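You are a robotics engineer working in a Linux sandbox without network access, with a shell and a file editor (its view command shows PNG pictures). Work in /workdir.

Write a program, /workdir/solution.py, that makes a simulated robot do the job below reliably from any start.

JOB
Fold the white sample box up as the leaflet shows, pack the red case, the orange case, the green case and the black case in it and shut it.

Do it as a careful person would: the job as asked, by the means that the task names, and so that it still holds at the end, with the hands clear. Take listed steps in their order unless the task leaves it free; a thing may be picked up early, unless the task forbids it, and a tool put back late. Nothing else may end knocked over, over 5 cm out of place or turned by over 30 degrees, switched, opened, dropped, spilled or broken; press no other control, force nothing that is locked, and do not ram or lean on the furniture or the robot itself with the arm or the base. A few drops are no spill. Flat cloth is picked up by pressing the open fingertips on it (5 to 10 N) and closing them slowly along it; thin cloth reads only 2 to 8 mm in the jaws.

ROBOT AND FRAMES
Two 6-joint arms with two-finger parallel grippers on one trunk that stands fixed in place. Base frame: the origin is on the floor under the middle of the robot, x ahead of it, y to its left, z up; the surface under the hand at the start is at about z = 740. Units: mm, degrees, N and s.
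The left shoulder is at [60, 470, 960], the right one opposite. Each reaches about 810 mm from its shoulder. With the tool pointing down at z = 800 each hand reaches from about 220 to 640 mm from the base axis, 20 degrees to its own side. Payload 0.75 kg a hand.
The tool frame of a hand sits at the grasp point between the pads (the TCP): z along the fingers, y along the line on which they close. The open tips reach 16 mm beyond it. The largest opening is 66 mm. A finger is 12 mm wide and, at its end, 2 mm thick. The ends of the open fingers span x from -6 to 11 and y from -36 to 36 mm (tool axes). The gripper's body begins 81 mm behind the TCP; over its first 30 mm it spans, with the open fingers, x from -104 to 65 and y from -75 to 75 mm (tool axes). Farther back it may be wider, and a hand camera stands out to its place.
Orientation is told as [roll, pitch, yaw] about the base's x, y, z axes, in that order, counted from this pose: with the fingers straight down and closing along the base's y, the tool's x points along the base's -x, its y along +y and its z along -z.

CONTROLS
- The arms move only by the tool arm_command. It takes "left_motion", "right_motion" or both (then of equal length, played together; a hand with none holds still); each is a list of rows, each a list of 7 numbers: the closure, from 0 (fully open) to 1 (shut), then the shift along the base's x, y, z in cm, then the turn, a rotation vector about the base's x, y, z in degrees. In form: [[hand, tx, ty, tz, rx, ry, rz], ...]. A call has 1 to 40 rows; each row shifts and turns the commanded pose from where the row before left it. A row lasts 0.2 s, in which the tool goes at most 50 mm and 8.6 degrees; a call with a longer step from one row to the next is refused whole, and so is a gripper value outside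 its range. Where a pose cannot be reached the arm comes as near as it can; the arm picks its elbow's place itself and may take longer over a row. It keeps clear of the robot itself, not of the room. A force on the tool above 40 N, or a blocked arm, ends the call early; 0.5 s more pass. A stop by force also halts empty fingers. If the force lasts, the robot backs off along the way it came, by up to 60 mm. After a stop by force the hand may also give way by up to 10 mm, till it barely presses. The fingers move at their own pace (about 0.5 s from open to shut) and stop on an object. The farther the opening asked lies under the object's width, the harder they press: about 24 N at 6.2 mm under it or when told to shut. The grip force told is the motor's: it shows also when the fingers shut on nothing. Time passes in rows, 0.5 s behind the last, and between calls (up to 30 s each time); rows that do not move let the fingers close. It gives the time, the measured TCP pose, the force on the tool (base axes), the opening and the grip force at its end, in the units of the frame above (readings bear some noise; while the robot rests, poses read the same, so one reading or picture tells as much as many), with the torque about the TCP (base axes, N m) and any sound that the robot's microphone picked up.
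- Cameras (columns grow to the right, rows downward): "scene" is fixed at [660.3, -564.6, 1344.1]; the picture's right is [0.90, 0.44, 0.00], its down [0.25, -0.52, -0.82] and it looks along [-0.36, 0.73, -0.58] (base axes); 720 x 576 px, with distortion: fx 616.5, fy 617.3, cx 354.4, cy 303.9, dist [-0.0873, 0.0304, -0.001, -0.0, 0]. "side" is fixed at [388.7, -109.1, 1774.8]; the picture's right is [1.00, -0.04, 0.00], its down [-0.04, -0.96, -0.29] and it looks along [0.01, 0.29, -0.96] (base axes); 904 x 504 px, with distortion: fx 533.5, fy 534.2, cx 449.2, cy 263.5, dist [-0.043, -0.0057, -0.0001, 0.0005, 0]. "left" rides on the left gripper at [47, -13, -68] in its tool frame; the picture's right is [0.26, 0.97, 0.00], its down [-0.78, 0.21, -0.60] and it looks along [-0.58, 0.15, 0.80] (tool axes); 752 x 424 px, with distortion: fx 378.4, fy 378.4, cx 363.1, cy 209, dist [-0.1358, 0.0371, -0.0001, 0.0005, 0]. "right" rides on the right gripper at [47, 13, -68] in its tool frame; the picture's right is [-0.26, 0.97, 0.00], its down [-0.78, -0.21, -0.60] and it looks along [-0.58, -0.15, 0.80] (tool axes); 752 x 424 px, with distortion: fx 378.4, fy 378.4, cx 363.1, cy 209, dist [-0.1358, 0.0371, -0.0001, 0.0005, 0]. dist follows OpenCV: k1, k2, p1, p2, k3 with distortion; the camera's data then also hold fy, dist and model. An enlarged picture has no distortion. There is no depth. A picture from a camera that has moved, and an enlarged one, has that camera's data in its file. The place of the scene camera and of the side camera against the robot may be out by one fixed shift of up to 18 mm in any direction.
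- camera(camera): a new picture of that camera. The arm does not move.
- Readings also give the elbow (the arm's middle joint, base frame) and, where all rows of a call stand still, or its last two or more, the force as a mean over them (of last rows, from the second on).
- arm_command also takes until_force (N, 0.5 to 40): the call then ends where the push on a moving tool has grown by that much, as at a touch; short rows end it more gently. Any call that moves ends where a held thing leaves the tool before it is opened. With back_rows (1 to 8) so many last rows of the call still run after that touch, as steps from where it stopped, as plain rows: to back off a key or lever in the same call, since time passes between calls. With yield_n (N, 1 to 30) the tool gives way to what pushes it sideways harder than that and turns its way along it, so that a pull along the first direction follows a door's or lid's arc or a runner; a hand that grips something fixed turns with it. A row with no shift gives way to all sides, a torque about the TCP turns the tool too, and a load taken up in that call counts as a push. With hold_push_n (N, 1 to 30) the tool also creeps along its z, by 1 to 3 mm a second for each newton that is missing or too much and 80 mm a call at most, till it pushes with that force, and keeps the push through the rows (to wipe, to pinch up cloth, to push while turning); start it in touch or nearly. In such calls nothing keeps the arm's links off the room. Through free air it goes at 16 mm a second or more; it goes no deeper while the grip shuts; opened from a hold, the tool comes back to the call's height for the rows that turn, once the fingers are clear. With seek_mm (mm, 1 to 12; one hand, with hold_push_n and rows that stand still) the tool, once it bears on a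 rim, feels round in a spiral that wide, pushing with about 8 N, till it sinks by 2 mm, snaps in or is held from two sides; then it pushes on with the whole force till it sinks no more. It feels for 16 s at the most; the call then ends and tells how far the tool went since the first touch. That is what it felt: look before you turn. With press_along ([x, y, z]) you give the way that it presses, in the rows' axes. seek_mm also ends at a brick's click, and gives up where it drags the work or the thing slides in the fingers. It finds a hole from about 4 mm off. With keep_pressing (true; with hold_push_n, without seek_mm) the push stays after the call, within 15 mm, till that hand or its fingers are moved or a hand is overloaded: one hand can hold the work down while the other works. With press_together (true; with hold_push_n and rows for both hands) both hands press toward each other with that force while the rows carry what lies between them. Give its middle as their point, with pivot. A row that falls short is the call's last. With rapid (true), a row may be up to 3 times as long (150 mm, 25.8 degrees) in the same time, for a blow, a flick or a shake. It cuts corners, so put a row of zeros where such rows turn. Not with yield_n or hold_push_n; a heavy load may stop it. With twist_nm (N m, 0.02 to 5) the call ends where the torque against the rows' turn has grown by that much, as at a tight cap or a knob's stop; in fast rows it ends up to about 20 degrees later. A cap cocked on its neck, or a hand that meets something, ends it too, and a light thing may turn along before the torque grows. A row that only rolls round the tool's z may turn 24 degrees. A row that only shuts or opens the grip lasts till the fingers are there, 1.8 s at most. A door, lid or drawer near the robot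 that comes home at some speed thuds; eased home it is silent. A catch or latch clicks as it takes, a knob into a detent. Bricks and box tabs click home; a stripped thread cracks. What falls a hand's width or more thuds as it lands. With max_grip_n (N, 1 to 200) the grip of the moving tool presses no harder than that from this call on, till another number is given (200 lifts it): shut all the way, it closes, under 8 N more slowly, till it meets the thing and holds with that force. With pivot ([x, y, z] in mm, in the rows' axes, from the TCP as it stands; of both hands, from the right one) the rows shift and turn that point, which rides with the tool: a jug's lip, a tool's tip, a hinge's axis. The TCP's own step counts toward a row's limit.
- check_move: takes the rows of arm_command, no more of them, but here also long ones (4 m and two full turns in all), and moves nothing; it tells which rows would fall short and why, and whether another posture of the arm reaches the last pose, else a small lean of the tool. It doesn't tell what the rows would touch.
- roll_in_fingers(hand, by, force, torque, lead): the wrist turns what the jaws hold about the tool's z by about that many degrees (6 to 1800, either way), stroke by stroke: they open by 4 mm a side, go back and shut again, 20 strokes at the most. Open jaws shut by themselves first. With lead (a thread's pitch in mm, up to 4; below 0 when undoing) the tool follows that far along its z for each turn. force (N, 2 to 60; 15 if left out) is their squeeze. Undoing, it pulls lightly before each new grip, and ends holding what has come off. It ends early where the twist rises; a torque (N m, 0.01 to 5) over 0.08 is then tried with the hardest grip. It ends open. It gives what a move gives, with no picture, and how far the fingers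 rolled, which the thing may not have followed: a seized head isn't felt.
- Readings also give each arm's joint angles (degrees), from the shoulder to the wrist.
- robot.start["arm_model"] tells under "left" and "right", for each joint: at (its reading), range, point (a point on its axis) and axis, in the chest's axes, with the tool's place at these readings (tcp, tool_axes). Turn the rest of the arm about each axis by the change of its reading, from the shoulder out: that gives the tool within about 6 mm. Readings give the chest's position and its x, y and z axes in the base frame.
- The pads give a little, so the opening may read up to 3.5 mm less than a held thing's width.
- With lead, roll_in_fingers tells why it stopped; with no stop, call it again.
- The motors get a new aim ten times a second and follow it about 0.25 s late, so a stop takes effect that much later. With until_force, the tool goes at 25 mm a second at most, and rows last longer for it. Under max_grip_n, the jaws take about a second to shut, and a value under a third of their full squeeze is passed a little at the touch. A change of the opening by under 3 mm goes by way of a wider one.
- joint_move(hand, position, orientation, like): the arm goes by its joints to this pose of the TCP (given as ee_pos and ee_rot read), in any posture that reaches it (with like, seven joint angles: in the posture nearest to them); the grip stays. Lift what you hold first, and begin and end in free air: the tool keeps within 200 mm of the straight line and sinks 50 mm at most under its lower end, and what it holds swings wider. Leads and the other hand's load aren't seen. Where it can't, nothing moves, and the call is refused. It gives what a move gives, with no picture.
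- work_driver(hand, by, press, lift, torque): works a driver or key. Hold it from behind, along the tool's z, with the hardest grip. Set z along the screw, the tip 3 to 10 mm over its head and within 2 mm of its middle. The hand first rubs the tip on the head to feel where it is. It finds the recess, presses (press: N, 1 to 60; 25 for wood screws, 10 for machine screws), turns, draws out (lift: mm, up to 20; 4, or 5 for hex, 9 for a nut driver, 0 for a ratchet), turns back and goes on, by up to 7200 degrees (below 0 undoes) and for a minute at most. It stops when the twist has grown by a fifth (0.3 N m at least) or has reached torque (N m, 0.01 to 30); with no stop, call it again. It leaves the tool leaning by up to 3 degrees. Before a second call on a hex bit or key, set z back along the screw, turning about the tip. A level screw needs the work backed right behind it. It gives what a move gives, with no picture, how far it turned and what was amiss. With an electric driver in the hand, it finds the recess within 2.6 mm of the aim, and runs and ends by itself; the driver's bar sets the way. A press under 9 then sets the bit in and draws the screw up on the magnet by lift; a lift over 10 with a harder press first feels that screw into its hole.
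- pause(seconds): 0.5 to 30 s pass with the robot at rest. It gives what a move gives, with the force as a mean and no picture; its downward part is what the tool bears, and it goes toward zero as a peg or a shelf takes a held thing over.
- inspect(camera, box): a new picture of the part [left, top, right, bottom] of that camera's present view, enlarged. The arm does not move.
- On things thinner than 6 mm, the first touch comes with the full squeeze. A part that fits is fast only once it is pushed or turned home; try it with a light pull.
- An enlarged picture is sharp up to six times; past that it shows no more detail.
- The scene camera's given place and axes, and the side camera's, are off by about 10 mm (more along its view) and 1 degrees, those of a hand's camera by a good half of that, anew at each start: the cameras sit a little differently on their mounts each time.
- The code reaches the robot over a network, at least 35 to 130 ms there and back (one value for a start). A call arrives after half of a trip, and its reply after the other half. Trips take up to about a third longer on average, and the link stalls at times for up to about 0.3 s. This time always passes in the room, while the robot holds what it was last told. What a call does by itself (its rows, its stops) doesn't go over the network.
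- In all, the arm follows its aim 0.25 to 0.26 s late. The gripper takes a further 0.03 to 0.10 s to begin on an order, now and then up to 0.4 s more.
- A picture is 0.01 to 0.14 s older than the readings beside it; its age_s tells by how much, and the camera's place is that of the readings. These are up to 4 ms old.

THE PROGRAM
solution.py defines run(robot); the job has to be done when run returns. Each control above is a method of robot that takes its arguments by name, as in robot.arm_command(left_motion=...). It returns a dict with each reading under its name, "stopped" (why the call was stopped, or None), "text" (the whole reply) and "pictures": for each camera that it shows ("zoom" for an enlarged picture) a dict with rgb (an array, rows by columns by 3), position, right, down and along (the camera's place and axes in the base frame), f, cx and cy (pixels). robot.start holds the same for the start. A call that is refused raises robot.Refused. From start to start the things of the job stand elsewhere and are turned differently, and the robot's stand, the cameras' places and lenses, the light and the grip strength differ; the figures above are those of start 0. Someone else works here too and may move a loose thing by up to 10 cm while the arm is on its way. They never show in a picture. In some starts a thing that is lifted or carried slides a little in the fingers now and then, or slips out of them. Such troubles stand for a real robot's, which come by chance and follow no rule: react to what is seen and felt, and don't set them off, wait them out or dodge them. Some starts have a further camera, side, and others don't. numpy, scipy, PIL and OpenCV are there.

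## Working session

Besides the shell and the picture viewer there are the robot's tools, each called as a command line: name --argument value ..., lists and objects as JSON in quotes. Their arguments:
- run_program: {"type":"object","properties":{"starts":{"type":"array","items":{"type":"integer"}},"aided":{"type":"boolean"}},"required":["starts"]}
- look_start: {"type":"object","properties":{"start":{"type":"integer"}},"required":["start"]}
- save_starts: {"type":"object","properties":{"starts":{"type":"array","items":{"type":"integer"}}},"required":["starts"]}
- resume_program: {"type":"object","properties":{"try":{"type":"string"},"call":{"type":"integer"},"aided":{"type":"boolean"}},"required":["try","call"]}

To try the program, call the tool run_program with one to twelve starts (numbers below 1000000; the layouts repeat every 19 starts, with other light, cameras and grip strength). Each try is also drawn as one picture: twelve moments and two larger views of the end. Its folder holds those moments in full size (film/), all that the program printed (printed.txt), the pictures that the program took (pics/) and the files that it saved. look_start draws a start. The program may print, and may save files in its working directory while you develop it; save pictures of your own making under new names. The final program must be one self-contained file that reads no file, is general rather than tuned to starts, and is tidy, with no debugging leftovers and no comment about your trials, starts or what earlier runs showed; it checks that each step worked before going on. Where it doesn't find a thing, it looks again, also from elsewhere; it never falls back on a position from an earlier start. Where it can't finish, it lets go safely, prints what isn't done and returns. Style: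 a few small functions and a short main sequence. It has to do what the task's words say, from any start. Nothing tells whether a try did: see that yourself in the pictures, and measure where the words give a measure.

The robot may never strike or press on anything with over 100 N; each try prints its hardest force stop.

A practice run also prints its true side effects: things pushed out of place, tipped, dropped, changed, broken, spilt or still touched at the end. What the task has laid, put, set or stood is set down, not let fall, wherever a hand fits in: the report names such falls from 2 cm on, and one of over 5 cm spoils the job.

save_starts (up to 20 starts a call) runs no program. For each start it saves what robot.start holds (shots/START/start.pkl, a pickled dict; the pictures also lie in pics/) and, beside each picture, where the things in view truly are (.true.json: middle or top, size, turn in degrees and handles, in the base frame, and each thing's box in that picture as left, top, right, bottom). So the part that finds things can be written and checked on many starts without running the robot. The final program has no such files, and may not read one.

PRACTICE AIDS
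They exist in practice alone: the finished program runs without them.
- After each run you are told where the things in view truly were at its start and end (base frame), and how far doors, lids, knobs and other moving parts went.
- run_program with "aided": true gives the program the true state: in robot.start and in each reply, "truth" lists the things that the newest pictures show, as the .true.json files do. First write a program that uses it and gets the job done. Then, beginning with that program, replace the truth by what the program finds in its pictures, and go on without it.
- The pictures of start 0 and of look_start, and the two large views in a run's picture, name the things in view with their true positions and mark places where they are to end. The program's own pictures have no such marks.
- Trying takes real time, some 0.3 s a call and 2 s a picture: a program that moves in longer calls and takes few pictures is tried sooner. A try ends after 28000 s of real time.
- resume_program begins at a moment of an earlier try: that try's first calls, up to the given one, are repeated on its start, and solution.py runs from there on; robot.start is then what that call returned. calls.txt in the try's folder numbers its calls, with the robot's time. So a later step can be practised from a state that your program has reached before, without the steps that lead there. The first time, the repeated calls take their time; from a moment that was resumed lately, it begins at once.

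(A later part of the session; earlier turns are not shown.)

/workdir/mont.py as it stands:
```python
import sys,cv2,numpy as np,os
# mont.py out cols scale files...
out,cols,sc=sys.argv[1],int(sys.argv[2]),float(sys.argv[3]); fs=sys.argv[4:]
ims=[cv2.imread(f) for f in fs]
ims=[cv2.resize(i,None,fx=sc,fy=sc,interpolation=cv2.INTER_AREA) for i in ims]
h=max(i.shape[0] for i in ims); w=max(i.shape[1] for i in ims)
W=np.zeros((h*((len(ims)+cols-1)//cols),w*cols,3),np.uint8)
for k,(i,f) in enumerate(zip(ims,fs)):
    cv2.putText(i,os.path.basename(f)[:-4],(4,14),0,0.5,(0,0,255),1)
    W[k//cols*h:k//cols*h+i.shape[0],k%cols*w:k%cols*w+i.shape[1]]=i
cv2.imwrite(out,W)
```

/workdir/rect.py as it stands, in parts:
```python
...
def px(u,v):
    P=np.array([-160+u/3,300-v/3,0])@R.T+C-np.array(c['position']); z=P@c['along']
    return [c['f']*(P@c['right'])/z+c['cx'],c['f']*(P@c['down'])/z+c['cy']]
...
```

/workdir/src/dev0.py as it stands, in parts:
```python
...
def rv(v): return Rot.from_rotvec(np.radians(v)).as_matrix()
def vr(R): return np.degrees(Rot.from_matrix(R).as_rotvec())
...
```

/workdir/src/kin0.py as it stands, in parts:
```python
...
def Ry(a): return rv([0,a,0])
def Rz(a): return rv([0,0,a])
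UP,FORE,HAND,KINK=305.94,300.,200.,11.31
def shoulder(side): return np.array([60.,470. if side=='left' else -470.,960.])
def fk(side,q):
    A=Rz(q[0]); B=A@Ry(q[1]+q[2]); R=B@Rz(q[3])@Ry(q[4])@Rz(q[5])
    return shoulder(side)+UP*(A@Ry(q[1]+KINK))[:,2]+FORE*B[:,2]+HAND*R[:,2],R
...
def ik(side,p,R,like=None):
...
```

```bash
cd /workdir; cat > src/model0.py <<'E'
HALF=1.5
def mirror(pts): return [(-x,y) for x,y in pts][::-1]
def both(pts): return pts+mirror(pts)
# name: parent, point on crease, crease axis, outline (counter-clockwise)
SIDE=[(86.5,-66),(129.3,-66),(129.3,66),(86.5,66)]
FEAR=[(90,-65.7),(90,-120.9),(117.3,-120.9),(127.1,-101.5),(127.1,-65.7)]
BEAR=[(127.1,65.7),(127.1,97),(117.3,116.6),(90,116.6),(90,65.7)]
WING=[(81.8,119.3),(88.5,120.6),(95.5,125.3),(102,132),(110,144.5),(116.4,157.2),(116.4,220.3),(81.8,233.8)]
PANELS={
 'base':(None,(0,0),(0,0),both([(86.5,-69),(86.5,69)])),
 'side+':('base',(86.5,0),(0,-1),SIDE),
 'side-':('base',(-86.5,0),(0,1),mirror(SIDE)),
 'fear+':('side+',(108,-65.7),(-1,0),FEAR),
 'fear-':('side-',(-108,-65.7),(-1,0),mirror(FEAR)),
 'bear+':('side+',(108,65.7),(1,0),BEAR),
 'bear-':('side-',(-108,65.7),(1,0),mirror(BEAR)),
 'front':('base',(0,-69),(-1,0),both([(87.7,-112.5),(87.7,-69)])),
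 'rim':('front',(0,-112.1),(-1,0),both([(83,-118.8),(83.3,-112.1)])),
 'inner':('rim',(0,-118.8),(-1,0),both([(80.4,-159.2),(83,-118.8)])),
 'back':('base',(0,69),(1,0),both([(86,69),(86,112.3)])),
 'lid':('back',(0,112.1),(1,0),both([(82,112.1),(82,240)])),
 'wing+':('lid',(81.8,176),(0,-1),WING),
 'wing-':('lid',(-81.8,176),(0,1),mirror(WING)),
 'flap':('lid',(0,239.8),(1,0),both([(77,239.8),(64.7,275.3)])),
}
NAMES=list(PANELS)
TRUE={'right side':'side+','left side':'side-','right front ear':'fear+','left front ear':'fear-','right back ear':'bear+','left back ear':'bear-','front wall':'front','wall top':'rim','inner wall':'inner','back wall':'back','lid':'lid','right lid wing':'wing+','left lid wing':'wing-','lid flap':'flap'}
CUTS=[('side+',SIDE[:4]),('fear+',FEAR),('bear+',BEAR),('wing+',WING),('front',[(87.7,-112.5),(87.7,-74)]),
 ('inner',[(0,-159.2),(30,-159.2),(32,-162.3),(63,-162.3),(65,-159.2),(80.4,-159.2),(83.2,-114)]),
 ('back',[(86,69),(86,112.3)]),('flap',[(77,240.5),(64.7,275.3),(0,275.3)]),
 ('base',[(29,-64.7),(29,-59.4),(66,-59.4),(66,-64.7),(29,-64.7)])]
def edge_points(gap=3.):
    out=[]
    for name,line in CUTS:
        for n,l in ((name,line),(name.replace('+','-'),mirror(line))):
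            for a,b in zip(np.array(l[:-1],float),np.array(l[1:],float)):
                L=np.linalg.norm(b-a); k=int(round((L-1.5)/gap))
                for s in (np.arange(k)+.5)/max(k,1): out.append((NAMES.index(n),*(a+(b-a)*s),*((b-a)/L)))
    return np.array(out)
EDGES=edge_points()
def chain(name): return [] if name=='base' else chain(PANELS[name][0])+[NAMES.index(name)]
BELOW=np.array([[j in chain(n) for j in range(len(NAMES))] for n in NAMES])
def T_(R=np.eye(3),p=(0,0,0)):
    T=np.eye(4); T[:3,:3]=R; T[:3,3]=p; return T
def app(T,P): return np.asarray(P)@T[:3,:3].T+T[:3,3]
def frames(T,ang):
    F=[T]
    for i,n in enumerate(NAMES[1:],1):
        par,c,ax,_=PANELS[n]; R=rv(np.array([*ax,0.])*ang[i]); c=np.array([*c,0.])
        F.append(F[NAMES.index(par)]@T_(R,c-R@c))
    return np.array(F)
def cam_pose(pic): return T_(np.array([pic['right'],pic['down'],pic['along']]).T,pic['position'])
def project(pic,C,P):
    Q=(np.asarray(P)-C[:3,3])@C[:3,:3]; z=np.maximum(Q[...,2],1e-3); x,y=Q[...,0]/z,Q[...,1]/z
    k1,k2,p1,p2,k3=pic.get('dist',np.zeros(5)); r=np.minimum(x*x+y*y,3); g=1+r*(k1+r*(k2+r*k3))
    return np.stack([pic['f']*(x*g+2*p1*x*y+p2*(r+2*x*x))+pic['cx'],pic.get('fy',pic['f'])*(y*g+2*p2*x*y+p1*(r+2*y*y))+pic['cy']],-1)
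def hidden(F,eye,P,own):
    h=np.zeros(len(P),bool)
    for i,n in enumerate(NAMES):
        Ti=np.linalg.inv(F[i]); e=app(Ti,eye); Q=app(Ti,P); poly=np.array(PANELS[n][3])
        z=np.sign(e[2])*HALF
        t=(e[2]-z)/(e[2]-Q[:,2]+1e-9); X=e[:2]+t[:,None]*(Q[:,:2]-e[:2])
        d=np.roll(poly,-1,0)-poly; d/=np.linalg.norm(d,axis=1)[:,None]
        ins=((X[:,None,1]-poly[:,1])*d[:,0]-(X[:,None,0]-poly[:,0])*d[:,1]).min(1)>-1
        h|=ins&(t>0)&((Q[:,2]-z)*np.sign(e[2])<-0.7)&(own!=i)
    return h
def samples(F,C):
    k=EDGES[:,0].astype(int); eye=C[:3,3]
    side=np.sign(np.einsum('ij,ij->i',eye-F[:,:3,3],F[:,:3,2]))[k]
    P=np.einsum('nij,nj->ni',F[k,:3,:3],np.c_[EDGES[:,1:3],side*HALF])+F[k,:3,3]
    N=np.einsum('nij,nj->ni',F[k,:3,:2],np.c_[EDGES[:,4],-EDGES[:,3]])
    Tn=np.einsum('nij,nj->ni',F[k,:3,:2],EDGES[:,3:5])
    ok=~hidden(F,eye,P,k)&((P-eye)@C[:3,2]>20)
    return k[ok],P[ok],N[ok],Tn[ok]
def prepare(pic):
    rgb=pic['rgb'].astype('f4'); w=cv2.GaussianBlur(rgb[...,2],(0,0),0.8); top=np.percentile(w,97)
    dark=(cv2.GaussianBlur(rgb.max(2),(0,0),1.)<0.36*top).astype('u1')
    dark=cv2.morphologyEx(dark,cv2.MORPH_OPEN,cv2.getStructuringElement(cv2.MORPH_ELLIPSE,(13,13)))
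    return w/top,cv2.dilate(dark,np.ones((9,9),'u1'))
def sample(img,uv): return cv2.remap(img,uv[...,0].astype('f4'),uv[...,1].astype('f4'),cv2.INTER_LINEAR,borderMode=cv2.BORDER_REPLICATE)
def match(pic,prep,F,C,reach):
    w,dark=prep; k,P,N,Tn=samples(F,C); u=project(pic,C,P); H,W=w.shape
    t=project(pic,C,P+Tn*.5)-u; t/=np.linalg.norm(t,axis=1)[:,None]+1e-9; n=np.c_[t[:,1],-t[:,0]]
    n*=np.sign(np.einsum('ij,ij->i',project(pic,C,P+N*.5)-u,n))[:,None]
    ok=(u[:,0]>3)&(u[:,0]<W-4)&(u[:,1]>3)&(u[:,1]<H-4)
    k,P,u,n=k[ok],P[ok],u[ok],n[ok]
    s=np.arange(-reach-2,reach+2.1,.5); uv=u[:,None]+n[:,None]*s[None,:,None]
    v=sample(w,uv); g=(v[:,:-4]-v[:,4:])*(sample(dark,uv)[:,2:-2]==0); s=s[2:-2]
    j=np.clip(np.argmax(np.minimum(g,.22)*(1-.5*(s/reach)**2)+.05*g,1),3,len(s)-4); r=np.arange(len(j))
    for _ in range(3): j=np.clip(j+(g[r,j+1]>g[r,j])-(g[r,j-1]>g[r,j]),2,len(s)-3)
    a,b,c=g[r,j-1],g[r,j],g[r,j+1]; d=s[j]+.25*np.clip((a-c)/(a-2*b+c-1e-9),-2,2)
    ok=(b>.07)&(a>0)&(c>0)
    return k[ok],P[ok],n[ok],d[ok],(sample(dark,u[None])[0]==0).sum()
def fit_cam(pic,F,C,reaches=(40,30,20,14,10,6,4,3,3)):
    prep=prepare(pic)
    for reach in reaches:
      for _ in range(2):
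        k,P,n,d,cnt=match(pic,prep,F,C,reach); u=project(pic,C,P)
        G=np.stack([np.einsum('ij,ij->i',project(pic,C,P+e*.1)-u,n)*10 for e in np.eye(3)],1)
        c=P.mean(0); J=-np.c_[G,np.cross(P-c,G)*np.pi/180]; x=np.zeros(6)
        for _ in range(5):
            wt=1/(1+((J@x-d)/(reach/5))**2)
            x=np.linalg.solve(J.T@(J*wt[:,None])+np.eye(6)*reach**2/100,J.T@(wt*d))
        R=rv(x[3:]); C=T_(R,c-R@c+x[:3])@C
    r=J@x-d
    return C,(abs(r)<1).sum()/cnt,np.median(abs(r)),cnt
def draw(pic,F,C,col=(0,0,255),im=None):
    im=pic['rgb'][...,::-1].copy() if im is None else im
    for u in project(pic,C,samples(F,C)[1]):
        if abs(u).max()<3000: cv2.circle(im,(int(u[0]*8),int(u[1]*8)),8,col,-1,cv2.LINE_AA,3)
    return im
E
cat > an.py <<E
for f in ('dev0','kin0','model0'): exec(open('src/%s.py'%f).read())
D=[d for d in pickle.load(open('runs/004_start13/cal.pkl','rb')) if 'pic' in d]
out=[]
for i,d in enumerate(D):
    b=[t for t in d['truth'] if t['name']=='white sample box'][0]
    F=frames(T_(Rz(-2.7),[*b['centre'][:2],741.5]),np.zeros(15)); C0=cam_pose(d['pic']); t=time.time()
    C,q,m,cnt=fit_cam(d['pic'],F,C0); d['C']=C; d['ok']=q
    E=C@np.linalg.inv(C0)
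    print(i,d['side'],'%.2f %.2f %d'%(q,m,cnt),'dtcp',app(E,d['p'])-d['p'],'rot',vr(E[:3,:3]),'tool',d['R'].T@vr(E[:3,:3]),d['q'].round(),'%.2f'%(time.time()-t))
    cv2.imwrite('v/c%02d.png'%i,draw(d['pic'],F,C,im=draw(d['pic'],F,C0,(255,0,0))))
pickle.dump(D,open('cal13.pkl','wb'))
E
python3 an.py; python3 mont.py v/m.png 2 0.8 v/c0[0-1].png v/c2[4-5].png
```

```text
0 left 0.82 0.19 218 dtcp [-14.3  19.    8.3] rot [0.2 0.3 3.6] tool [-1.1 -2.3 -2.6] [-36.  23. 118. -94.  28.  51.] 0.27
1 left 0.86 0.27 322 dtcp [-18.8 -10.1  18. ] rot [-3.8  0.1  1.2] tool [ 2.3  2.3 -2.3] [ -50.   32.   83.   13.   49. -104.] 0.26
2 left 0.90 0.25 269 dtcp [-6.1 13.  20. ] rot [-2.   0.3  3.2] tool [ 2.5 -2.  -2. ] [-46.  38.  76. -49.  56. -13.] 0.25
3 left 0.93 0.26 263 dtcp [-11.3   5.5  20.7] rot [-3.2 -0.   2.1] tool [ 3.  -1.9 -1.5] [-41.  39.  66. -12.  79. -10.] 0.26
4 left 0.86 0.19 269 dtcp [-14.1   7.5  19.1] rot [-3.2  0.3  1.9] tool [ 2.7 -1.7 -1.9] [-45.  37.  68.  -9.  68. -12.] 0.25
5 left 0.83 0.28 377 dtcp [-21.1  -3.2  18.6] rot [-3.5  0.9  1.4] tool [ 3.1  1.1 -2.2] [-60.  39.  74.   6.  54. -70.] 0.28
6 left 0.79 0.29 263 dtcp [-7.6  5.5 22.6] rot [-1.5 -0.7  3.7] tool [ 2.9 -1.  -2.6] [-49.  30. 103. -58.  21. -50.] 0.29
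7 left 0.88 0.18 268 dtcp [-9.1  4.9 24.7] rot [-3.2  0.3  2.4] tool [ 3.6  0.1 -1.6] [-42.  49.  50. -29.  73. -47.] 0.23
8 left 0.84 0.30 370 dtcp [-10.3  10.6  18.9] rot [-1.5 -0.5  3.4] tool [ 2.  -2.1 -2.5] [-39.  19. 113. -53.  35. -10.] 0.23
9 left 0.83 0.17 184 dtcp [-0.5 19.4 10.8] rot [-1.5 -0.1  3. ] tool [-0.1 -3.  -1.6] [-30.  39.  78. -49.  69.  44.] 0.23
10 left 0.88 0.19 104 dtcp [-6.1 19.1 14.9] rot [-1.6  0.3  3.3] tool [ 1.3 -2.7 -2.1] [-42.  48.  71. -59.  50.  14.] 0.24
11 left 0.87 0.16 291 dtcp [-22.    1.6  14.6] rot [-3.5  1.1  0.7] tool [ 3.4 -0.2 -1.6] [-56.  49.  47.  17.  79. -35.] 0.22
12 left 0.81 0.24 84 dtcp [-7.8 17.2 16.5] rot [-0.7 -0.3  3.3] tool [-0.7 -2.5 -2.2] [-41.  43.  74. -47.  53.  25.] 0.16
13 left 0.89 0.24 306 dtcp [-9.4  3.1 20.9] rot [-3.1  0.4  1.8] tool [ 2.9 -2.  -0.9] [-50.  50.  48.  -6.  96.  -6.] 0.26
14 left 0.78 0.20 230 dtcp [-15.6  17.4   8.3] rot [0.2 0.5 3.6] tool [-1.  -2.3 -2.6] [-39.  16. 122. -99.  24.  46.] 0.17
15 left 0.82 0.21 177 dtcp [-15.9   7.9  19.2] rot [-3.1  0.6  2. ] tool [ 2.6 -1.  -2.4] [-50.  38.  76. -13.  44. -30.] 0.18
16 left 0.84 0.23 381 dtcp [-15.4  -5.   23. ] rot [-3.6  0.3  1.9] tool [ 3.1  1.6 -2.1] [-53.  43.  65.  -7.  57. -81.] 0.18
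17 left 0.81 0.23 263 dtcp [-10.8  -8.9  24.4] rot [-3.5  0.1  2.3] tool [ 2.8  2.1 -2.2] [-50.  30.  91.  -9.  52. -87.] 0.18
18 left 0.90 0.24 340 dtcp [-12.9  -7.7  21. ] rot [-3.6 -0.1  1.7] tool [ 3.7  1.2 -1.1] [-43.  40.  61.  -6.  87. -60.] 0.18
19 left 0.84 0.17 342 dtcp [-19.5  -4.9  18. ] rot [-3.6  0.7  1.2] tool [ 3.4  1.  -1.5] [-54.  40.  61.   5.  76. -59.] 0.20
20 left 0.82 0.26 206 dtcp [-10.1  17.7  14.1] rot [-1.7 -0.3  3.3] tool [ 0.4 -2.7 -2.5] [-39.  28.  98. -47.  38.  21.] 0.26
21 left 0.80 0.33 311 dtcp [-9.8  4.7 22.2] rot [-2.8 -0.   2.7] tool [ 3.1 -1.4 -1.8] [-44.  44.  66. -24.  70. -22.] 0.20
22 right 0.88 0.18 284 dtcp [3.7 0.6 4.9] rot [-2.  -2.7  4.5] tool [ 0.5 -0.2 -5.6] [61. 43. 71. -0. 33. 81.] 0.18
23 right 0.89 0.29 331 dtcp [ 5.7 -3.5  2.3] rot [-1.1 -3.1  4.4] tool [ 0.6 -0.2 -5.5] [ 50.  27. 103.  54.  24.  57.] 0.19
24 right 0.80 0.33 244 dtcp [ 6.6 -0.3  4.5] rot [-1.4 -2.   4.7] tool [ 0.6 -0.3 -5.2] [51. 48. 60. 11. 49. 86.] 0.16
25 right 0.87 0.20 255 dtcp [ 3.8 -1.2  4.1] rot [-1.5 -3.5  4.2] tool [ 0.9  0.2 -5.6] [45. 38. 92. 68. 25. 13.] 0.19
26 right 0.92 0.21 303 dtcp [ 7.2 -0.2  0.9] rot [ 0.2 -2.6  4.4] tool [ 0.8 -0.5 -5. ] [45. 38. 74. 37. 60. 60.] 0.25
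27 right 0.87 0.18 324 dtcp [-1.   6.9  3.6] rot [-2.6 -0.5  4.9] tool [ 0.8  0.  -5.5] [ 62.  44.  64. -21.  63.  33.] 0.17
28 right 0.84 0.09 226 dtcp [1.2 4.  5.6] rot [-2.5 -2.   4.7] tool [ 0.5  0.  -5.7] [ 63.  38.  80. -16.  35.  67.] 0.17
29 right 0.88 0.26 368 dtcp [4.4 0.2 3.6] rot [-0.  -3.3  4. ] tool [ 1.   0.3 -5.1] [42. 33. 98. 64. 45.  3.] 0.26
30 right 0.86 0.17 195 dtcp [4.6 1.7 3.3] rot [ 0.3 -3.2  3.7] tool [ 1.1  0.4 -4.7] [41. 58. 53. 53. 63. 14.] 0.16
31 right 0.93 0.29 384 dtcp [2.2 3.2 4.9] rot [-0.1 -2.5  4.6] tool [ 0.8  0.7 -5.1] [40. 39. 80. 40. 55. -4.] 0.19
32 right 0.96 0.17 147 dtcp [7.9 1.1 4.9] rot [-1.5 -0.5  5.2] tool [ 0.3 -0.5 -5.4] [56. 40. 72. -8. 61. 97.] 0.19
33 right 0.90 0.17 367 dtcp [-0.6  1.8  4.7] rot [-0.  -3.   4.3] tool [ 0.6  1.  -5.1] [ 44.  30.  87.  47.  53. -30.] 0.19
34 right 0.92 0.16 275 dtcp [ 6.3 -0.6  3.3] rot [-1.4 -2.2  5. ] tool [ 0.2 -0.7 -5.6] [60. 50. 50.  2. 59. 98.] 0.22
35 right 0.86 0.15 209 dtcp [3.6 3.2 4.7] rot [-0.9 -2.2  4.8] tool [ 0.8  0.3 -5.3] [47. 44. 71. 24. 47. 28.] 0.17
36 right 0.82 0.18 226 dtcp [4.3 3.  5.5] rot [-2.5 -1.7  4.7] tool [ 0.4 -0.5 -5.6] [ 66.  55.  43. -16.  61.  88.] 0.18
37 right 0.92 0.30 345 dtcp [-0.4  4.8  4.6] rot [-0.6 -1.8  4.9] tool [ 0.9  0.7 -5.1] [48. 44. 60. 18. 67. -3.] 0.18
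38 right 0.89 0.30 325 dtcp [-1.2  4.9  4.4] rot [-1.3 -1.8  4.9] tool [ 0.8  0.7 -5.3] [50. 46. 63. 12. 55. -2.] 0.19
39 right 0.90 0.16 351 dtcp [2.3 6.4 3.2] rot [-0.8 -0.4  5.2] tool [ 1.   0.2 -5.2] [56. 48. 53.  1. 79. 25.] 0.18
40 right 0.83 0.29 300 dtcp [7.1 1.9 2.5] rot [ 0.1 -2.6  4.5] tool [ 0.9 -0.3 -5.1] [46. 57. 36. 30. 74. 59.] 0.18
41 right 0.80 0.30 228 dtcp [7.4 1.7 3.2] rot [-0.9 -1.1  5.3] tool [ 0.5 -0.7 -5.4] [51. 52. 52.  4. 68. 80.] 0.17
42 right 0.86 0.13 194 dtcp [2.4 2.5 6.1] rot [-2.5 -2.3  4.7] tool [ 0.4  0.2 -5.8] [ 58.  39.  82. -10.  25.  72.] 0.17
43 right 0.87 0.29 365 dtcp [6.5 1.7 1.4] rot [ 0.5 -3.2  3.7] tool [ 1.1 -0.1 -4.8] [44. 49. 58. 50. 65. 35.] 0.19
```

View /workdir/v/m.png

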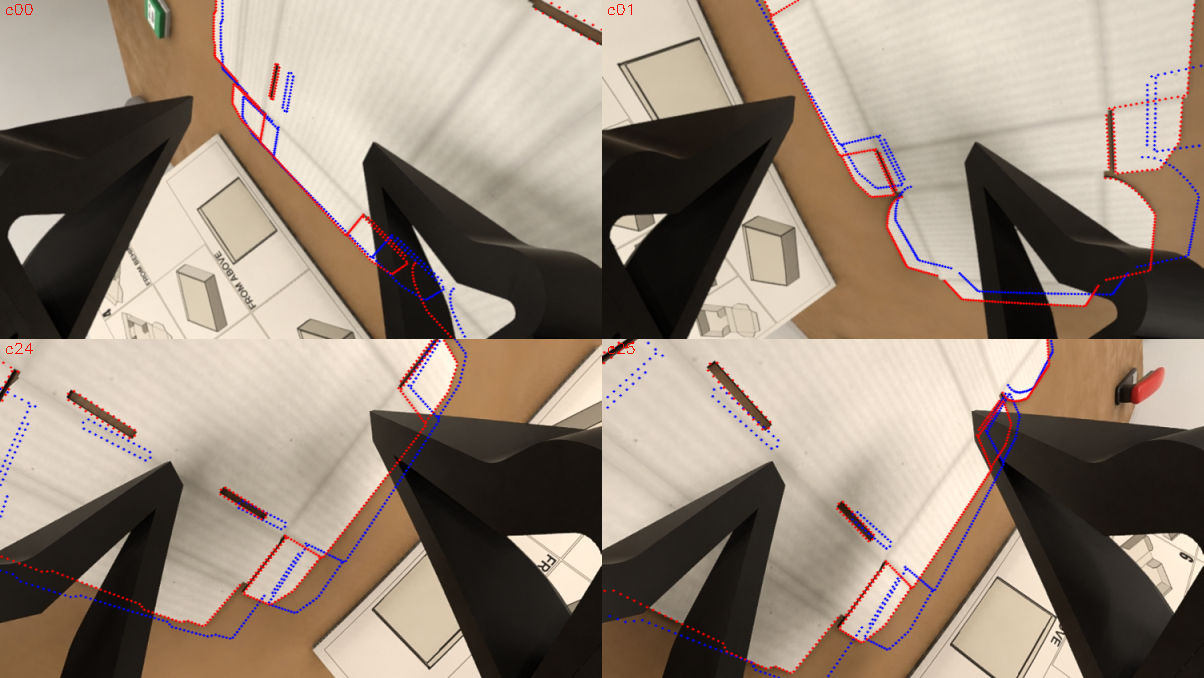

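```bash
cd /workdir; cat > an.py <<E
for f in ('dev0','kin0','model0'): exec(open('src/%s.py'%f).read())
from scipy.optimize import least_squares
np.set_printoptions(precision=2)
D=pickle.load(open('cal13.pkl','rb'))
def torques(q):
    A=Rz(q[0]); B=A@Ry(q[1]+q[2]); B2=B@Rz(q[3]); R=B2@Ry(q[4])@Rz(q[5]); n=A[:,1]
    up=UP*(A@Ry(q[1]+KINK))[:,2]; fo=FORE*B[:,2]; h=R@np.array([-15,0,90.])
    t=lambda ax,v: ax@np.cross(v,[0,0,-1])
    return np.array([0,t(n,up*2.2+fo*1.3+h*.8),t(n,fo*1.3+h*.8),t(B[:,2],h*.8),t(B2[:,1],h*.8),t(R[:,2],h*.8)])/100
for side in ('left','right'):
    S=[d for d in D if d['side']==side]
    for d in S:
        q=ik(side,d['p'],d['R'],d['q']); d['q']=d['q'] if q is None else q
        d['M']=np.linalg.inv(T_(d['R'],d['p']))@cam_pose(d['pic']); d['tq']=torques(d['q'])
        d['base']=np.linalg.inv(T_(*fk(side,d['q'])[::-1]))@T_(d['R'],d['p'])
    print(S[0]['M'][:3,3],S[5]['M'][:3,3],S[0]['base'][:3,3])
    for mode in range(4):
        def res(x):
            r=[]
            for d in S:
                q=d['q']+x[:6]+(x[12:18]*d['tq'] if mode>=1 else 0)+(x[18:24]*np.tanh(d['tq']*20) if mode>=2 else 0)
                p,R=fk(side,q); C=T_(R,p)@d['base']@d['M']@T_(rv(x[9:12]),x[6:9])
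                if mode>=3: C=T_(rv(x[27:30]),x[24:27])@C
                r.append(np.r_[C[:3,3]-d['C'][:3,3],vr(C[:3,:3]@d['C'][:3,:3].T)*3])
            res.r=np.array(r)
            return np.r_[np.ravel(r),x[:6]/5,x[6:9]/20,x[9:12]/2,x[12:24],x[24:27]/5,x[27:]*2]
        f=least_squares(res,np.zeros(30)); res(f.x)
        print(side,mode,'rms',np.sqrt((res.r**2).mean(0)),'off',f.x[:6],'cam',f.x[6:12]); print('      flex',f.x[12:18],'play',f.x[18:24],f.x[24:])
E
python3 an.py
```

```text
[ 41.7  -10.73 -60.32] [ 41.6  -11.15 -59.98] [0. 0. 0.]
left 0 rms [1.22 1.33 1.21 0.85 0.67 0.44] off [ 0.28 -1.47  1.81 -2.08 -2.57 -0.79] cam [  5.24  -2.02 -21.02   0.35  -0.42  -0.04]
      flex [0. 0. 0. 0. 0. 0.] play [0. 0. 0. 0. 0. 0.] [0. 0. 0. 0. 0. 0.]
left 1 rms [1.02 1.19 1.06 0.8  0.53 0.44] off [ 0.23 -1.66  0.23 -2.14 -2.66 -0.85] cam [  4.9   -1.57 -20.3    0.3   -0.47  -0.11]
      flex [ 0.   -0.    0.5   1.09  0.04 -0.42] play [0. 0. 0. 0. 0. 0.] [0. 0. 0. 0. 0. 0.]
left 2 rms [1.01 1.2  1.06 0.8  0.52 0.39] off [ 0.24 -1.58  0.15 -2.17 -2.68 -0.92] cam [  4.86  -1.55 -20.31   0.29  -0.45  -0.11]
      flex [-0.   -0.    0.52  0.85 -0.24 -0.03] play [ 0.   -0.06  0.01  0.04  0.05 -0.22] [0. 0. 0. 0. 0. 0.]
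left 3 rms [0.79 0.76 0.84 0.76 0.4  0.28] off [ 0.31  0.47 -0.87 -1.87 -2.47 -0.31] cam [  3.68   0.41 -20.6    0.56  -0.14  -0.07]
      flex [ 0.   -0.06  0.29  0.2   0.05  0.02] play [-0.    0.02 -0.03  0.05  0.04  0.09] [-6.13 -3.49  3.89 -0.26  0.    0.47]
[ 47.5   12.87 -66.57] [ 47.73  12.73 -66.44] [ 0.  0. -0.]
right 0 rms [0.47 0.47 0.58 0.33 0.41 0.44] off [ 0.16  0.15  0.01 -0.84  0.08 -4.18] cam [ 6.77  5.59 -1.49  0.15  0.16 -0.55]
      flex [0. 0. 0. 0. 0. 0.] play [0. 0. 0. 0. 0. 0.] [0. 0. 0. 0. 0. 0.]
right 1 rms [0.45 0.42 0.53 0.38 0.39 0.36] off [ 0.18  0.27 -0.09 -0.92 -0.03 -4.13] cam [ 6.63  5.65 -1.75  0.22  0.15 -0.6 ]
      flex [-0.   -0.01  0.02 -0.46  0.26  0.42] play [0. 0. 0. 0. 0. 0.] [0. 0. 0. 0. 0. 0.]
right 2 rms [0.45 0.41 0.54 0.36 0.38 0.33] off [ 0.18  0.26 -0.08 -0.92 -0.01 -4.22] cam [ 6.58  5.64 -1.76  0.22  0.18 -0.62]
      flex [-0.   -0.01  0.01 -0.22  0.33  0.11] play [-0.    0.01 -0.   -0.05 -0.02  0.22] [0. 0. 0. 0. 0. 0.]
right 3 rms [0.36 0.2  0.33 0.14 0.24 0.24] off [ 0.11  0.23  0.12 -0.75 -0.1  -3.94] cam [ 6.    5.21 -1.51  0.17  0.39 -0.54]
      flex [ 0.   -0.02  0.09  0.02  0.04  0.04] play [ 0.    0.01  0.   -0.02 -0.01  0.03] [ 3.57 -2.19  0.67 -0.13 -0.17  0.27]
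```

```bash
cd /workdir; cat > an.py <<E
for f in ('dev0','kin0','model0'): exec(open('src/%s.py'%f).read())
from scipy.optimize import least_squares
np.set_printoptions(precision=2)
D=pickle.load(open('runs/004_start13/cal.pkl','rb'))
def torques(q):
    A=Rz(q[0]); B=A@Ry(q[1]+q[2]); B2=B@Rz(q[3]); R=B2@Ry(q[4])@Rz(q[5]); n=A[:,1]
    up=UP*(A@Ry(q[1]+KINK))[:,2]; fo=FORE*B[:,2]; h=R@np.array([-15,0,90.])
    t=lambda ax,v: ax@np.cross(v,[0,0,-1])
    return np.array([0,t(n,up*2.2+fo*1.3+h*.8),t(n,fo*1.3+h*.8),t(B[:,2],h*.8),t(B2[:,1],h*.8),t(R[:,2],h*.8)])/100
im=np.full((1000,1500,3),255,'u1')
for si,side in enumerate(('left','right')):
    S=[d for d in D if d['side']==side][:110]
    prev=None; rows=[]
    for i,d in enumerate(S):
        q=ik(side,d['p'],d['R'],d['q']); c=ik(side,d['cp'],d['cR'],d['q'])
        if q is None or c is None: prev=None; continue
        if prev is not None and 1<=i%6<=3: rows.append((q-prev[0],q-c,torques(q),c-prev[1]))
        prev=q,c
    dq,e,tq,dc=map(np.array,zip(*rows))
    for j in range(6):
        x0,y0=250*j+125,si*500+250
        cv2.line(im,(x0-120,y0),(x0+120,y0),(0,0,0)); cv2.line(im,(x0,y0-240),(x0,y0+240),(0,0,0))
        for k in range(-5,6): cv2.line(im,(x0-4,y0+45*k),(x0+4,y0+45*k),(0,0,0))
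        for a,b,t in zip(dq[:,j],e[:,j],tq[:,j]):
            t=(t-tq[:,j].min())/(np.ptp(tq[:,j])+1e-9)
            cv2.circle(im,(int(x0+np.tanh(a/2)*110),int(y0-45*b)),3,(int(255*(1-t)),0,int(255*t)),-1)
cv2.imwrite('v/m.png',im)
E
python3 an.py
```

```text
(no output)
```

View /workdir/v/m.png

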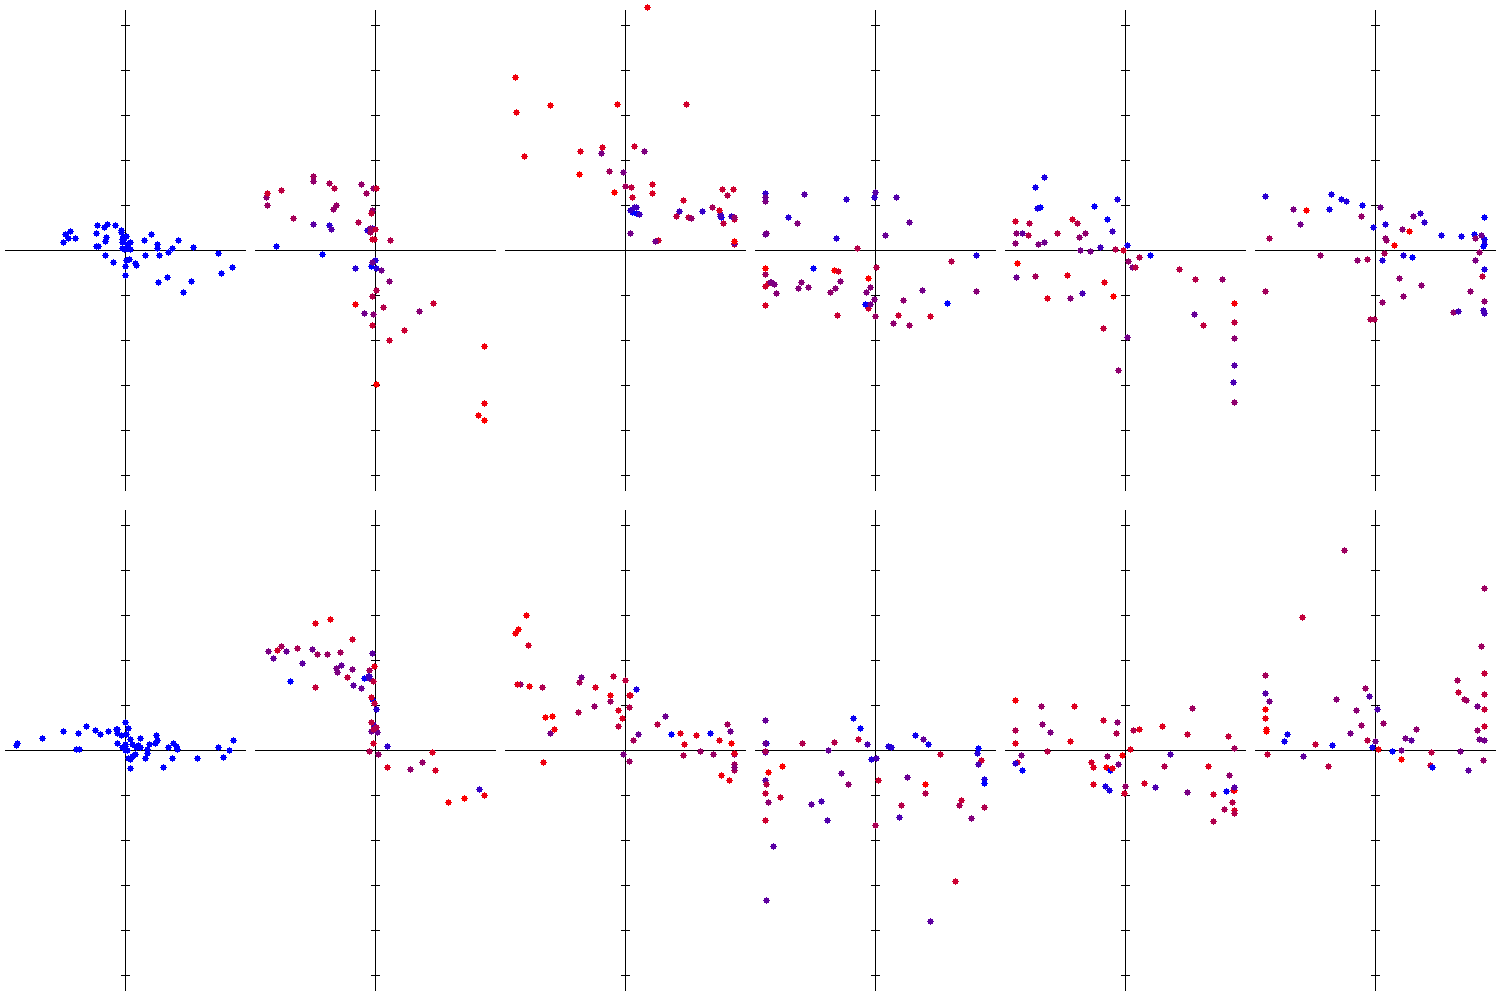

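```bash
cd /workdir; cat >> src/kin0.py <<'E'
def jac(side,q):
    A=Rz(q[0]); B=A@Ry(q[1]+q[2]); B2=B@Rz(q[3]); R=B2@Ry(q[4])@Rz(q[5]); S=shoulder(side)
    E=S+UP*(A@Ry(q[1]+KINK))[:,2]; W=E+FORE*B[:,2]; p=W+HAND*R[:,2]
    ax=np.array([A[:,2],A[:,1],A[:,1],B[:,2],B2[:,1],R[:,2]])
    return np.r_[np.cross(ax,p-np.array([S,S,E,W,W,W])).T,ax.T]
E
cat > an.py <<E
for f in ('dev0','kin0','model0'): exec(open('src/%s.py'%f).read())
from scipy.optimize import least_squares
np.set_printoptions(precision=2)
D=pickle.load(open('runs/004_start13/cal.pkl','rb'))
def torques(q):
    A=Rz(q[0]); B=A@Ry(q[1]+q[2]); B2=B@Rz(q[3]); R=B2@Ry(q[4])@Rz(q[5]); n=A[:,1]
    up=UP*(A@Ry(q[1]+KINK))[:,2]; fo=FORE*B[:,2]; h=R@np.array([-15,0,90.])
    t=lambda ax,v: ax@np.cross(v,[0,0,-1])
    return np.array([0,t(n,up*2.2+fo*1.3+h*.8),t(n,fo*1.3+h*.8),t(B[:,2],h*.8),t(B2[:,1],h*.8),t(R[:,2],h*.8)])/100
im=np.full((1000,1500,3),255,'u1')
for si,side in enumerate(('left','right')):
    S=[d for d in D if d['side']==side][:110]
    S=[d for d in S if d['q'][2]>45]
    for d in S:
        d['q']=ik(side,d['p'],d['R'],d['q']); J=jac(side,d['q']); d['tau']=J[:3].T@d['f']/1000+J[3:].T@np.array(d['t']); d['g']=torques(d['q'])
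    tau=np.array([d['tau'] for d in S]); g=np.array([d['g'] for d in S]); Q=np.array([d['q'] for d in S])
    def res(x):
        E=np.array([d['q']-ik(side,d['cp']+x[:3],d['cR']@rv(x[3:6]),d['q']) for d in S]); res.E=E
        return (E-tau*x[6:12]-g*x[12:18]).ravel()
    f=least_squares(res,np.zeros(18),loss='soft_l1',f_scale=.3); r=res(f.x).reshape(-1,6)
    print(side,'off',f.x[:6],'1/k',f.x[6:12],'g',f.x[12:],'res',r.std(0),np.median(abs(r),0))
    dq=np.diff(Q,axis=0); e=(res.E-g*f.x[12:18])[1:]; tq=g[1:]; m=abs(dq).max(1)<15
    for j in range(6):
        x0,y0=250*j+125,si*500+250
        cv2.line(im,(x0-120,y0),(x0+120,y0),(0,0,0)); cv2.line(im,(x0,y0-240),(x0,y0+240),(0,0,0))
        for k in range(-3,4): cv2.line(im,(x0-4,y0+90*k),(x0+4,y0+90*k),(0,0,0))
        for a,b,t in zip(dq[m,j],e[m,j],tq[m,j]):
            t=(t-tq[:,j].min())/(np.ptp(tq[:,j])+1e-9)
            cv2.circle(im,(int(x0+np.tanh(a/2)*110),int(y0-90*b)),3,(int(255*(1-t)),0,int(255*t)),-1)
cv2.imwrite('v/m.png',cv2.resize(im,None,fx=.7,fy=.7,interpolation=cv2.INTER_AREA))
E
python3 an.py
```

```text
left off [-0.27 -0.21 10.17  1.28 -0.67 -0.15] 1/k [ 0.02  0.21  0.13 -0.29 -0.08 -0.63] g [-105.2     0.15    0.19    1.02    0.29    1.43] res [0.19 1.01 0.4  0.31 0.34 0.35] [0.13 0.58 0.28 0.19 0.23 0.21]
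right off [-0.02 -0.09  6.   -0.27 -0.87 -0.01] 1/k [ 0.05 -0.12  0.12 -0.08 -0.06 -2.8 ] g [-56.     0.27   0.06   0.94   0.18   0.28] res [0.19 1.05 0.4  0.4  0.35 0.42] [0.16 0.63 0.26 0.23 0.22 0.22]
```

View /workdir/v/m.png

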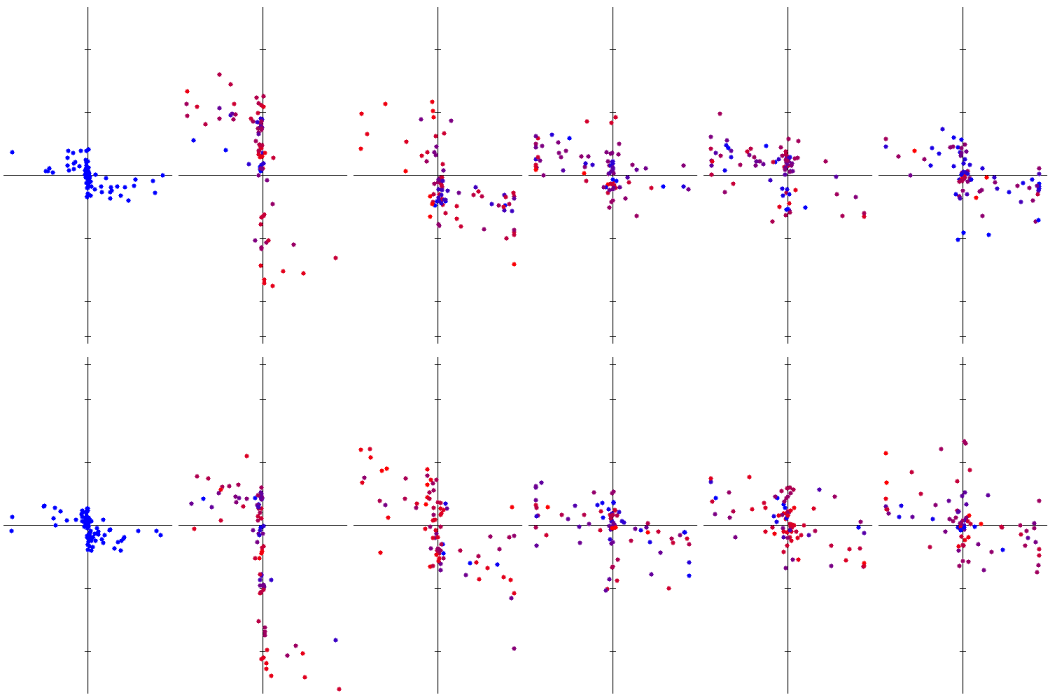

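```bash
cd /workdir; python3 - <<E
import cv2,numpy as np,pickle
D=pickle.load(open('cal13.pkl','rb'))
a=cv2.imread('runs/003_start13/pics/003_left.png'); b=cv2.imread('runs/003_start13/pics/006_left.png'); c=D[25]['pic']['rgb'][...,::-1]
def cr(i,u,v): 
    x=cv2.resize(i[v-25:v+75,u-50:u+50],None,fx=3,fy=3,interpolation=cv2.INTER_CUBIC); return (255*(x/255.)**.55).astype('u1')
cv2.imwrite('v/m.png',np.hstack([cr(a,235,121),cr(a,468,178),cr(b,358,150),cr(c,213,153),cr(c,468,90)]))
E
```

```text
(no output)
```

View /workdir/v/m.png

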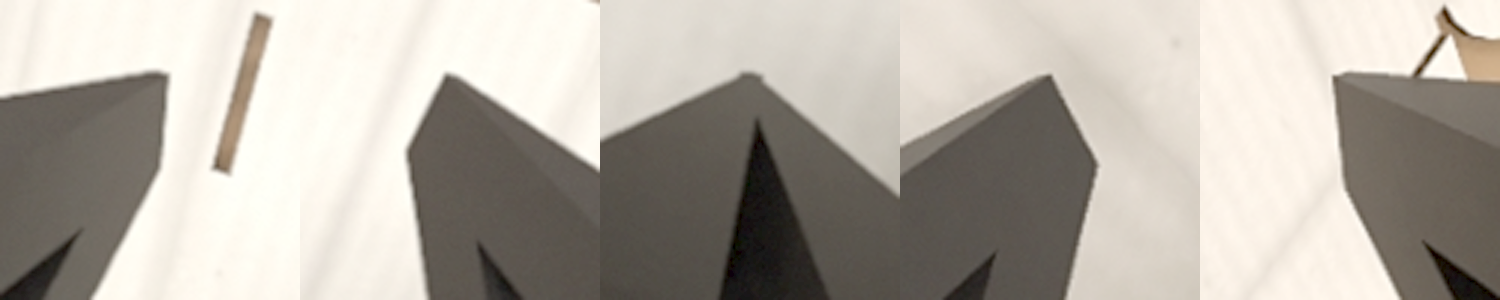

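```bash
cd /workdir; cat > an.py <<E
for f in ('dev0','kin0','model0'): exec(open('src/%s.py'%f).read())
from scipy.optimize import least_squares
np.set_printoptions(precision=2)
D=pickle.load(open('cal13.pkl','rb'))
def ray(pic,M,uv):
    K=np.array([[pic['f'],0,pic['cx']],[0,pic['fy'],pic['cy']],[0,0,1]])
    x=cv2.undistortPointsIter(np.array(uv,'f8').reshape(-1,1,2),K,pic['dist'],None,None,(3,50,1e-9))[:,0]
    return np.c_[x,np.ones(len(x))]@M[:3,:3].T
for d,x,pts in ((D[0],[3.68,0.41,-20.6,0.56,-0.14,-0.07],[[(240.5,120.5),(467.3,177.3)],[(238,152),(453.5,203)]]),(D[25],[6.,5.21,-1.51,0.17,0.39,-0.54],[[(212.7,152.5),(462.7,90.3)],[(228.7,182.7),(466.5,128)]])):
    pic=d['pic']; M=np.linalg.inv(T_(d['R'],d['p']))@cam_pose(pic)@T_(rv(x[3:]),x[:3]); print(d['w'],M[:3,3],pic['f'],pic['cx'],pic['cy'])
    for p in pts:
        r=ray(pic,M,p); t=np.linalg.lstsq(np.c_[-r[0],r[1]],[0,d['w'],0],rcond=None)[0]; print(M[:3,3]+r*t[:,None])
    # outline of both fingers on the pad planes
    rgb=pic['rgb']; cv2.imwrite('v/f_%s.png'%d['side'],(255*(rgb[...,::-1]/255.)**.5).astype('u1'))
    for sg in (-1,1):
        X,Z=np.meshgrid(np.arange(-50,40,.2),np.arange(-70,25,.2)); P=np.stack([X,0*X+sg*33,Z],-1)
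        o=sample((255*(rgb[...,::-1]/255.)**.5).astype('u1'),project(pic,M,P))
        for v in range(-40,40,10): cv2.line(o,((v+50)*5,0),((v+50)*5,500),(0,255*(v==0),255),1)
        for v in range(-60,30,10): cv2.line(o,(0,(v+70)*5),(500,(v+70)*5),(0,255*(v==0),255),1)
        cv2.imwrite('v/g%s%d.png'%(d['side'],sg+1),o)
E
python3 an.py; python3 mont.py v/m.png 4 0.85 v/gleft?.png v/gright?.png
```

```text
66.0 [ 54.23 -10.22 -77.08] 378.4 363.1 209.0
[[  7.39 -32.45  17.45]
 [  6.71  33.54  17.11]]
[[ -2.81 -32.51  18.08]
 [ -3.33  33.48  17.77]]
65.9 [ 42.75  17.17 -71.9 ] 378.4 363.1 209.0
[[  8.05 -32.86  16.1 ]
 [  7.97  33.04  16.07]]
[[ -1.9  -33.01  16.31]
 [ -2.16  32.89  16.18]]
```

View /workdir/v/m.png

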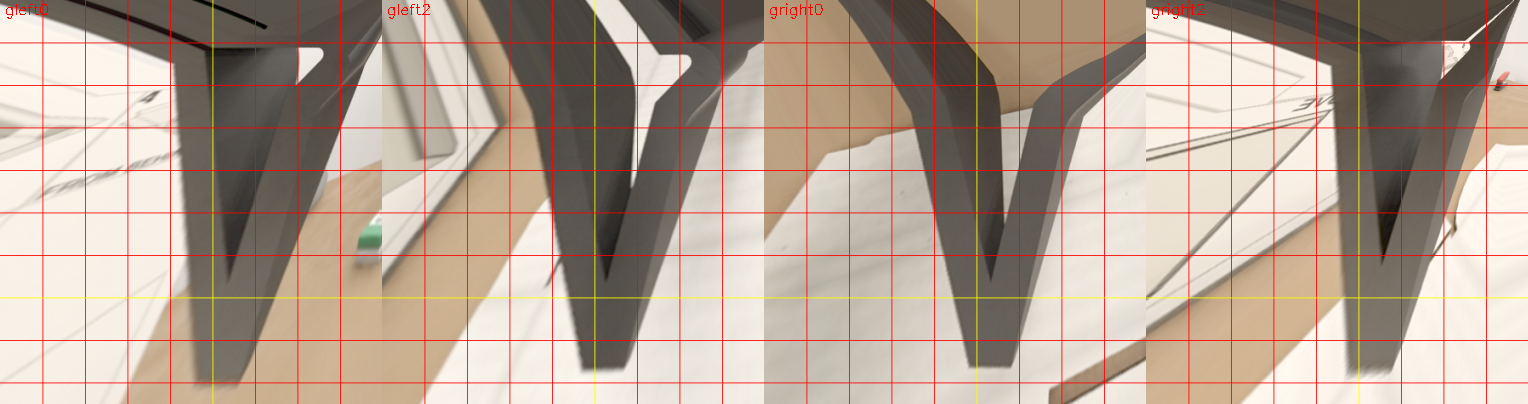

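```bash
cd /workdir; cat > an.py <<E
for f in ('dev0','kin0','model0'): exec(open('src/%s.py'%f).read())
from scipy.optimize import least_squares
np.set_printoptions(precision=2)
D=pickle.load(open('cal13.pkl','rb'))
def ray(pic,M,uv):
    K=np.array([[pic['f'],0,pic['cx']],[0,pic['fy'],pic['cy']],[0,0,1]])
    x=cv2.undistortPointsIter(np.array(uv,'f8').reshape(-1,1,2),K,pic['dist'],None,None,(3,50,1e-9))[:,0]
    return np.c_[x,np.ones(len(x))]@M[:3,:3].T
for side,x,pts in (('left',[3.68,0.41,-20.6,0.56,-0.14,-0.07],[[(240.5,120.5),(467.3,177.3)],[(238,152),(453.5,203)]]),('right',[6.,5.21,-1.51,0.17,0.39,-0.54],[[(212.7,152.5),(462.7,90.3)],[(228.7,182.7),(466.5,128)]])):
    S=[d for d in D if d['side']==side][:8]; d=S[0]; pic=d['pic']
    M=np.linalg.inv(T_(d['R'],d['p']))@cam_pose(pic)@T_(rv(x[3:]),x[:3])
    g=np.percentile([s['pic']['rgb'][...,0] for s in S],75,axis=0); m=(g<115).astype('u1')
    cs=cv2.findContours(m,cv2.RETR_EXTERNAL,cv2.CHAIN_APPROX_NONE)[0]; pts_=np.vstack([c[:,0] for c in cs if len(c)>200])
    pl={}
    for c in cs:
        if len(c)>200:
            c=c[:,0]; f=int(c[:,0].mean()>376)
            for e in (0,1):
                a=np.array(pts[e][f]); b=np.array(pts[1-e][f]); i=np.argmin(np.linalg.norm(c-a,axis=1))
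                sg=1 if np.linalg.norm(c[(i+10)%len(c)]-b)>np.linalg.norm(c[i-10]-b) else -1
                q=c[(i+sg*np.arange(12,150))%len(c)]; r=ray(pic,M,q); r/=np.linalg.norm(r,axis=1)[:,None]
                u,s,vt=np.linalg.svd(r); n=vt[2]; pl[e,f]=(n,n@M[:3,3]); 
                print(side,e,f,'straight %.2f'%(abs(r@n).max()*378),'n',n,'dist from corner %.2f'%(n@([[7.7,-2.3][e],33*(2*f-1),16.5]-M[:3,3])))
    for e in (0,1):
        n0,n1=pl[e,0][0]*[1,-1,1],pl[e,1][0]; t=np.cross(n0,n1); print('edge',e,t/-t[2])
E
python3 an.py
```

```text
left 0 1 straight 0.42 n [0.9  0.3  0.31] dist from corner 0.41
left 1 1 straight 0.51 n [ 0.49  0.86 -0.1 ] dist from corner 0.29
left 0 0 straight 0.67 n [-0.87  0.37 -0.34] dist from corner 0.32
left 1 0 straight 0.56 n [ 0.33 -0.94 -0.02] dist from corner 0.51
edge 0 [ 0.18  0.48 -1.  ]
edge 1 [-0.38  0.11 -1.  ]
right 0 0 straight 0.53 n [ 0.94 -0.18  0.27] dist from corner -0.07
right 1 0 straight 0.61 n [ 0.6  -0.79 -0.14] dist from corner 0.66
right 0 1 straight 0.54 n [0.91 0.28 0.31] dist from corner -0.98
right 1 1 straight 0.63 n [-0.31 -0.95  0.02] dist from corner 0.83
edge 0 [ 0.2   0.46 -1.  ]
edge 1 [-0.36  0.1  -1.  ]
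```

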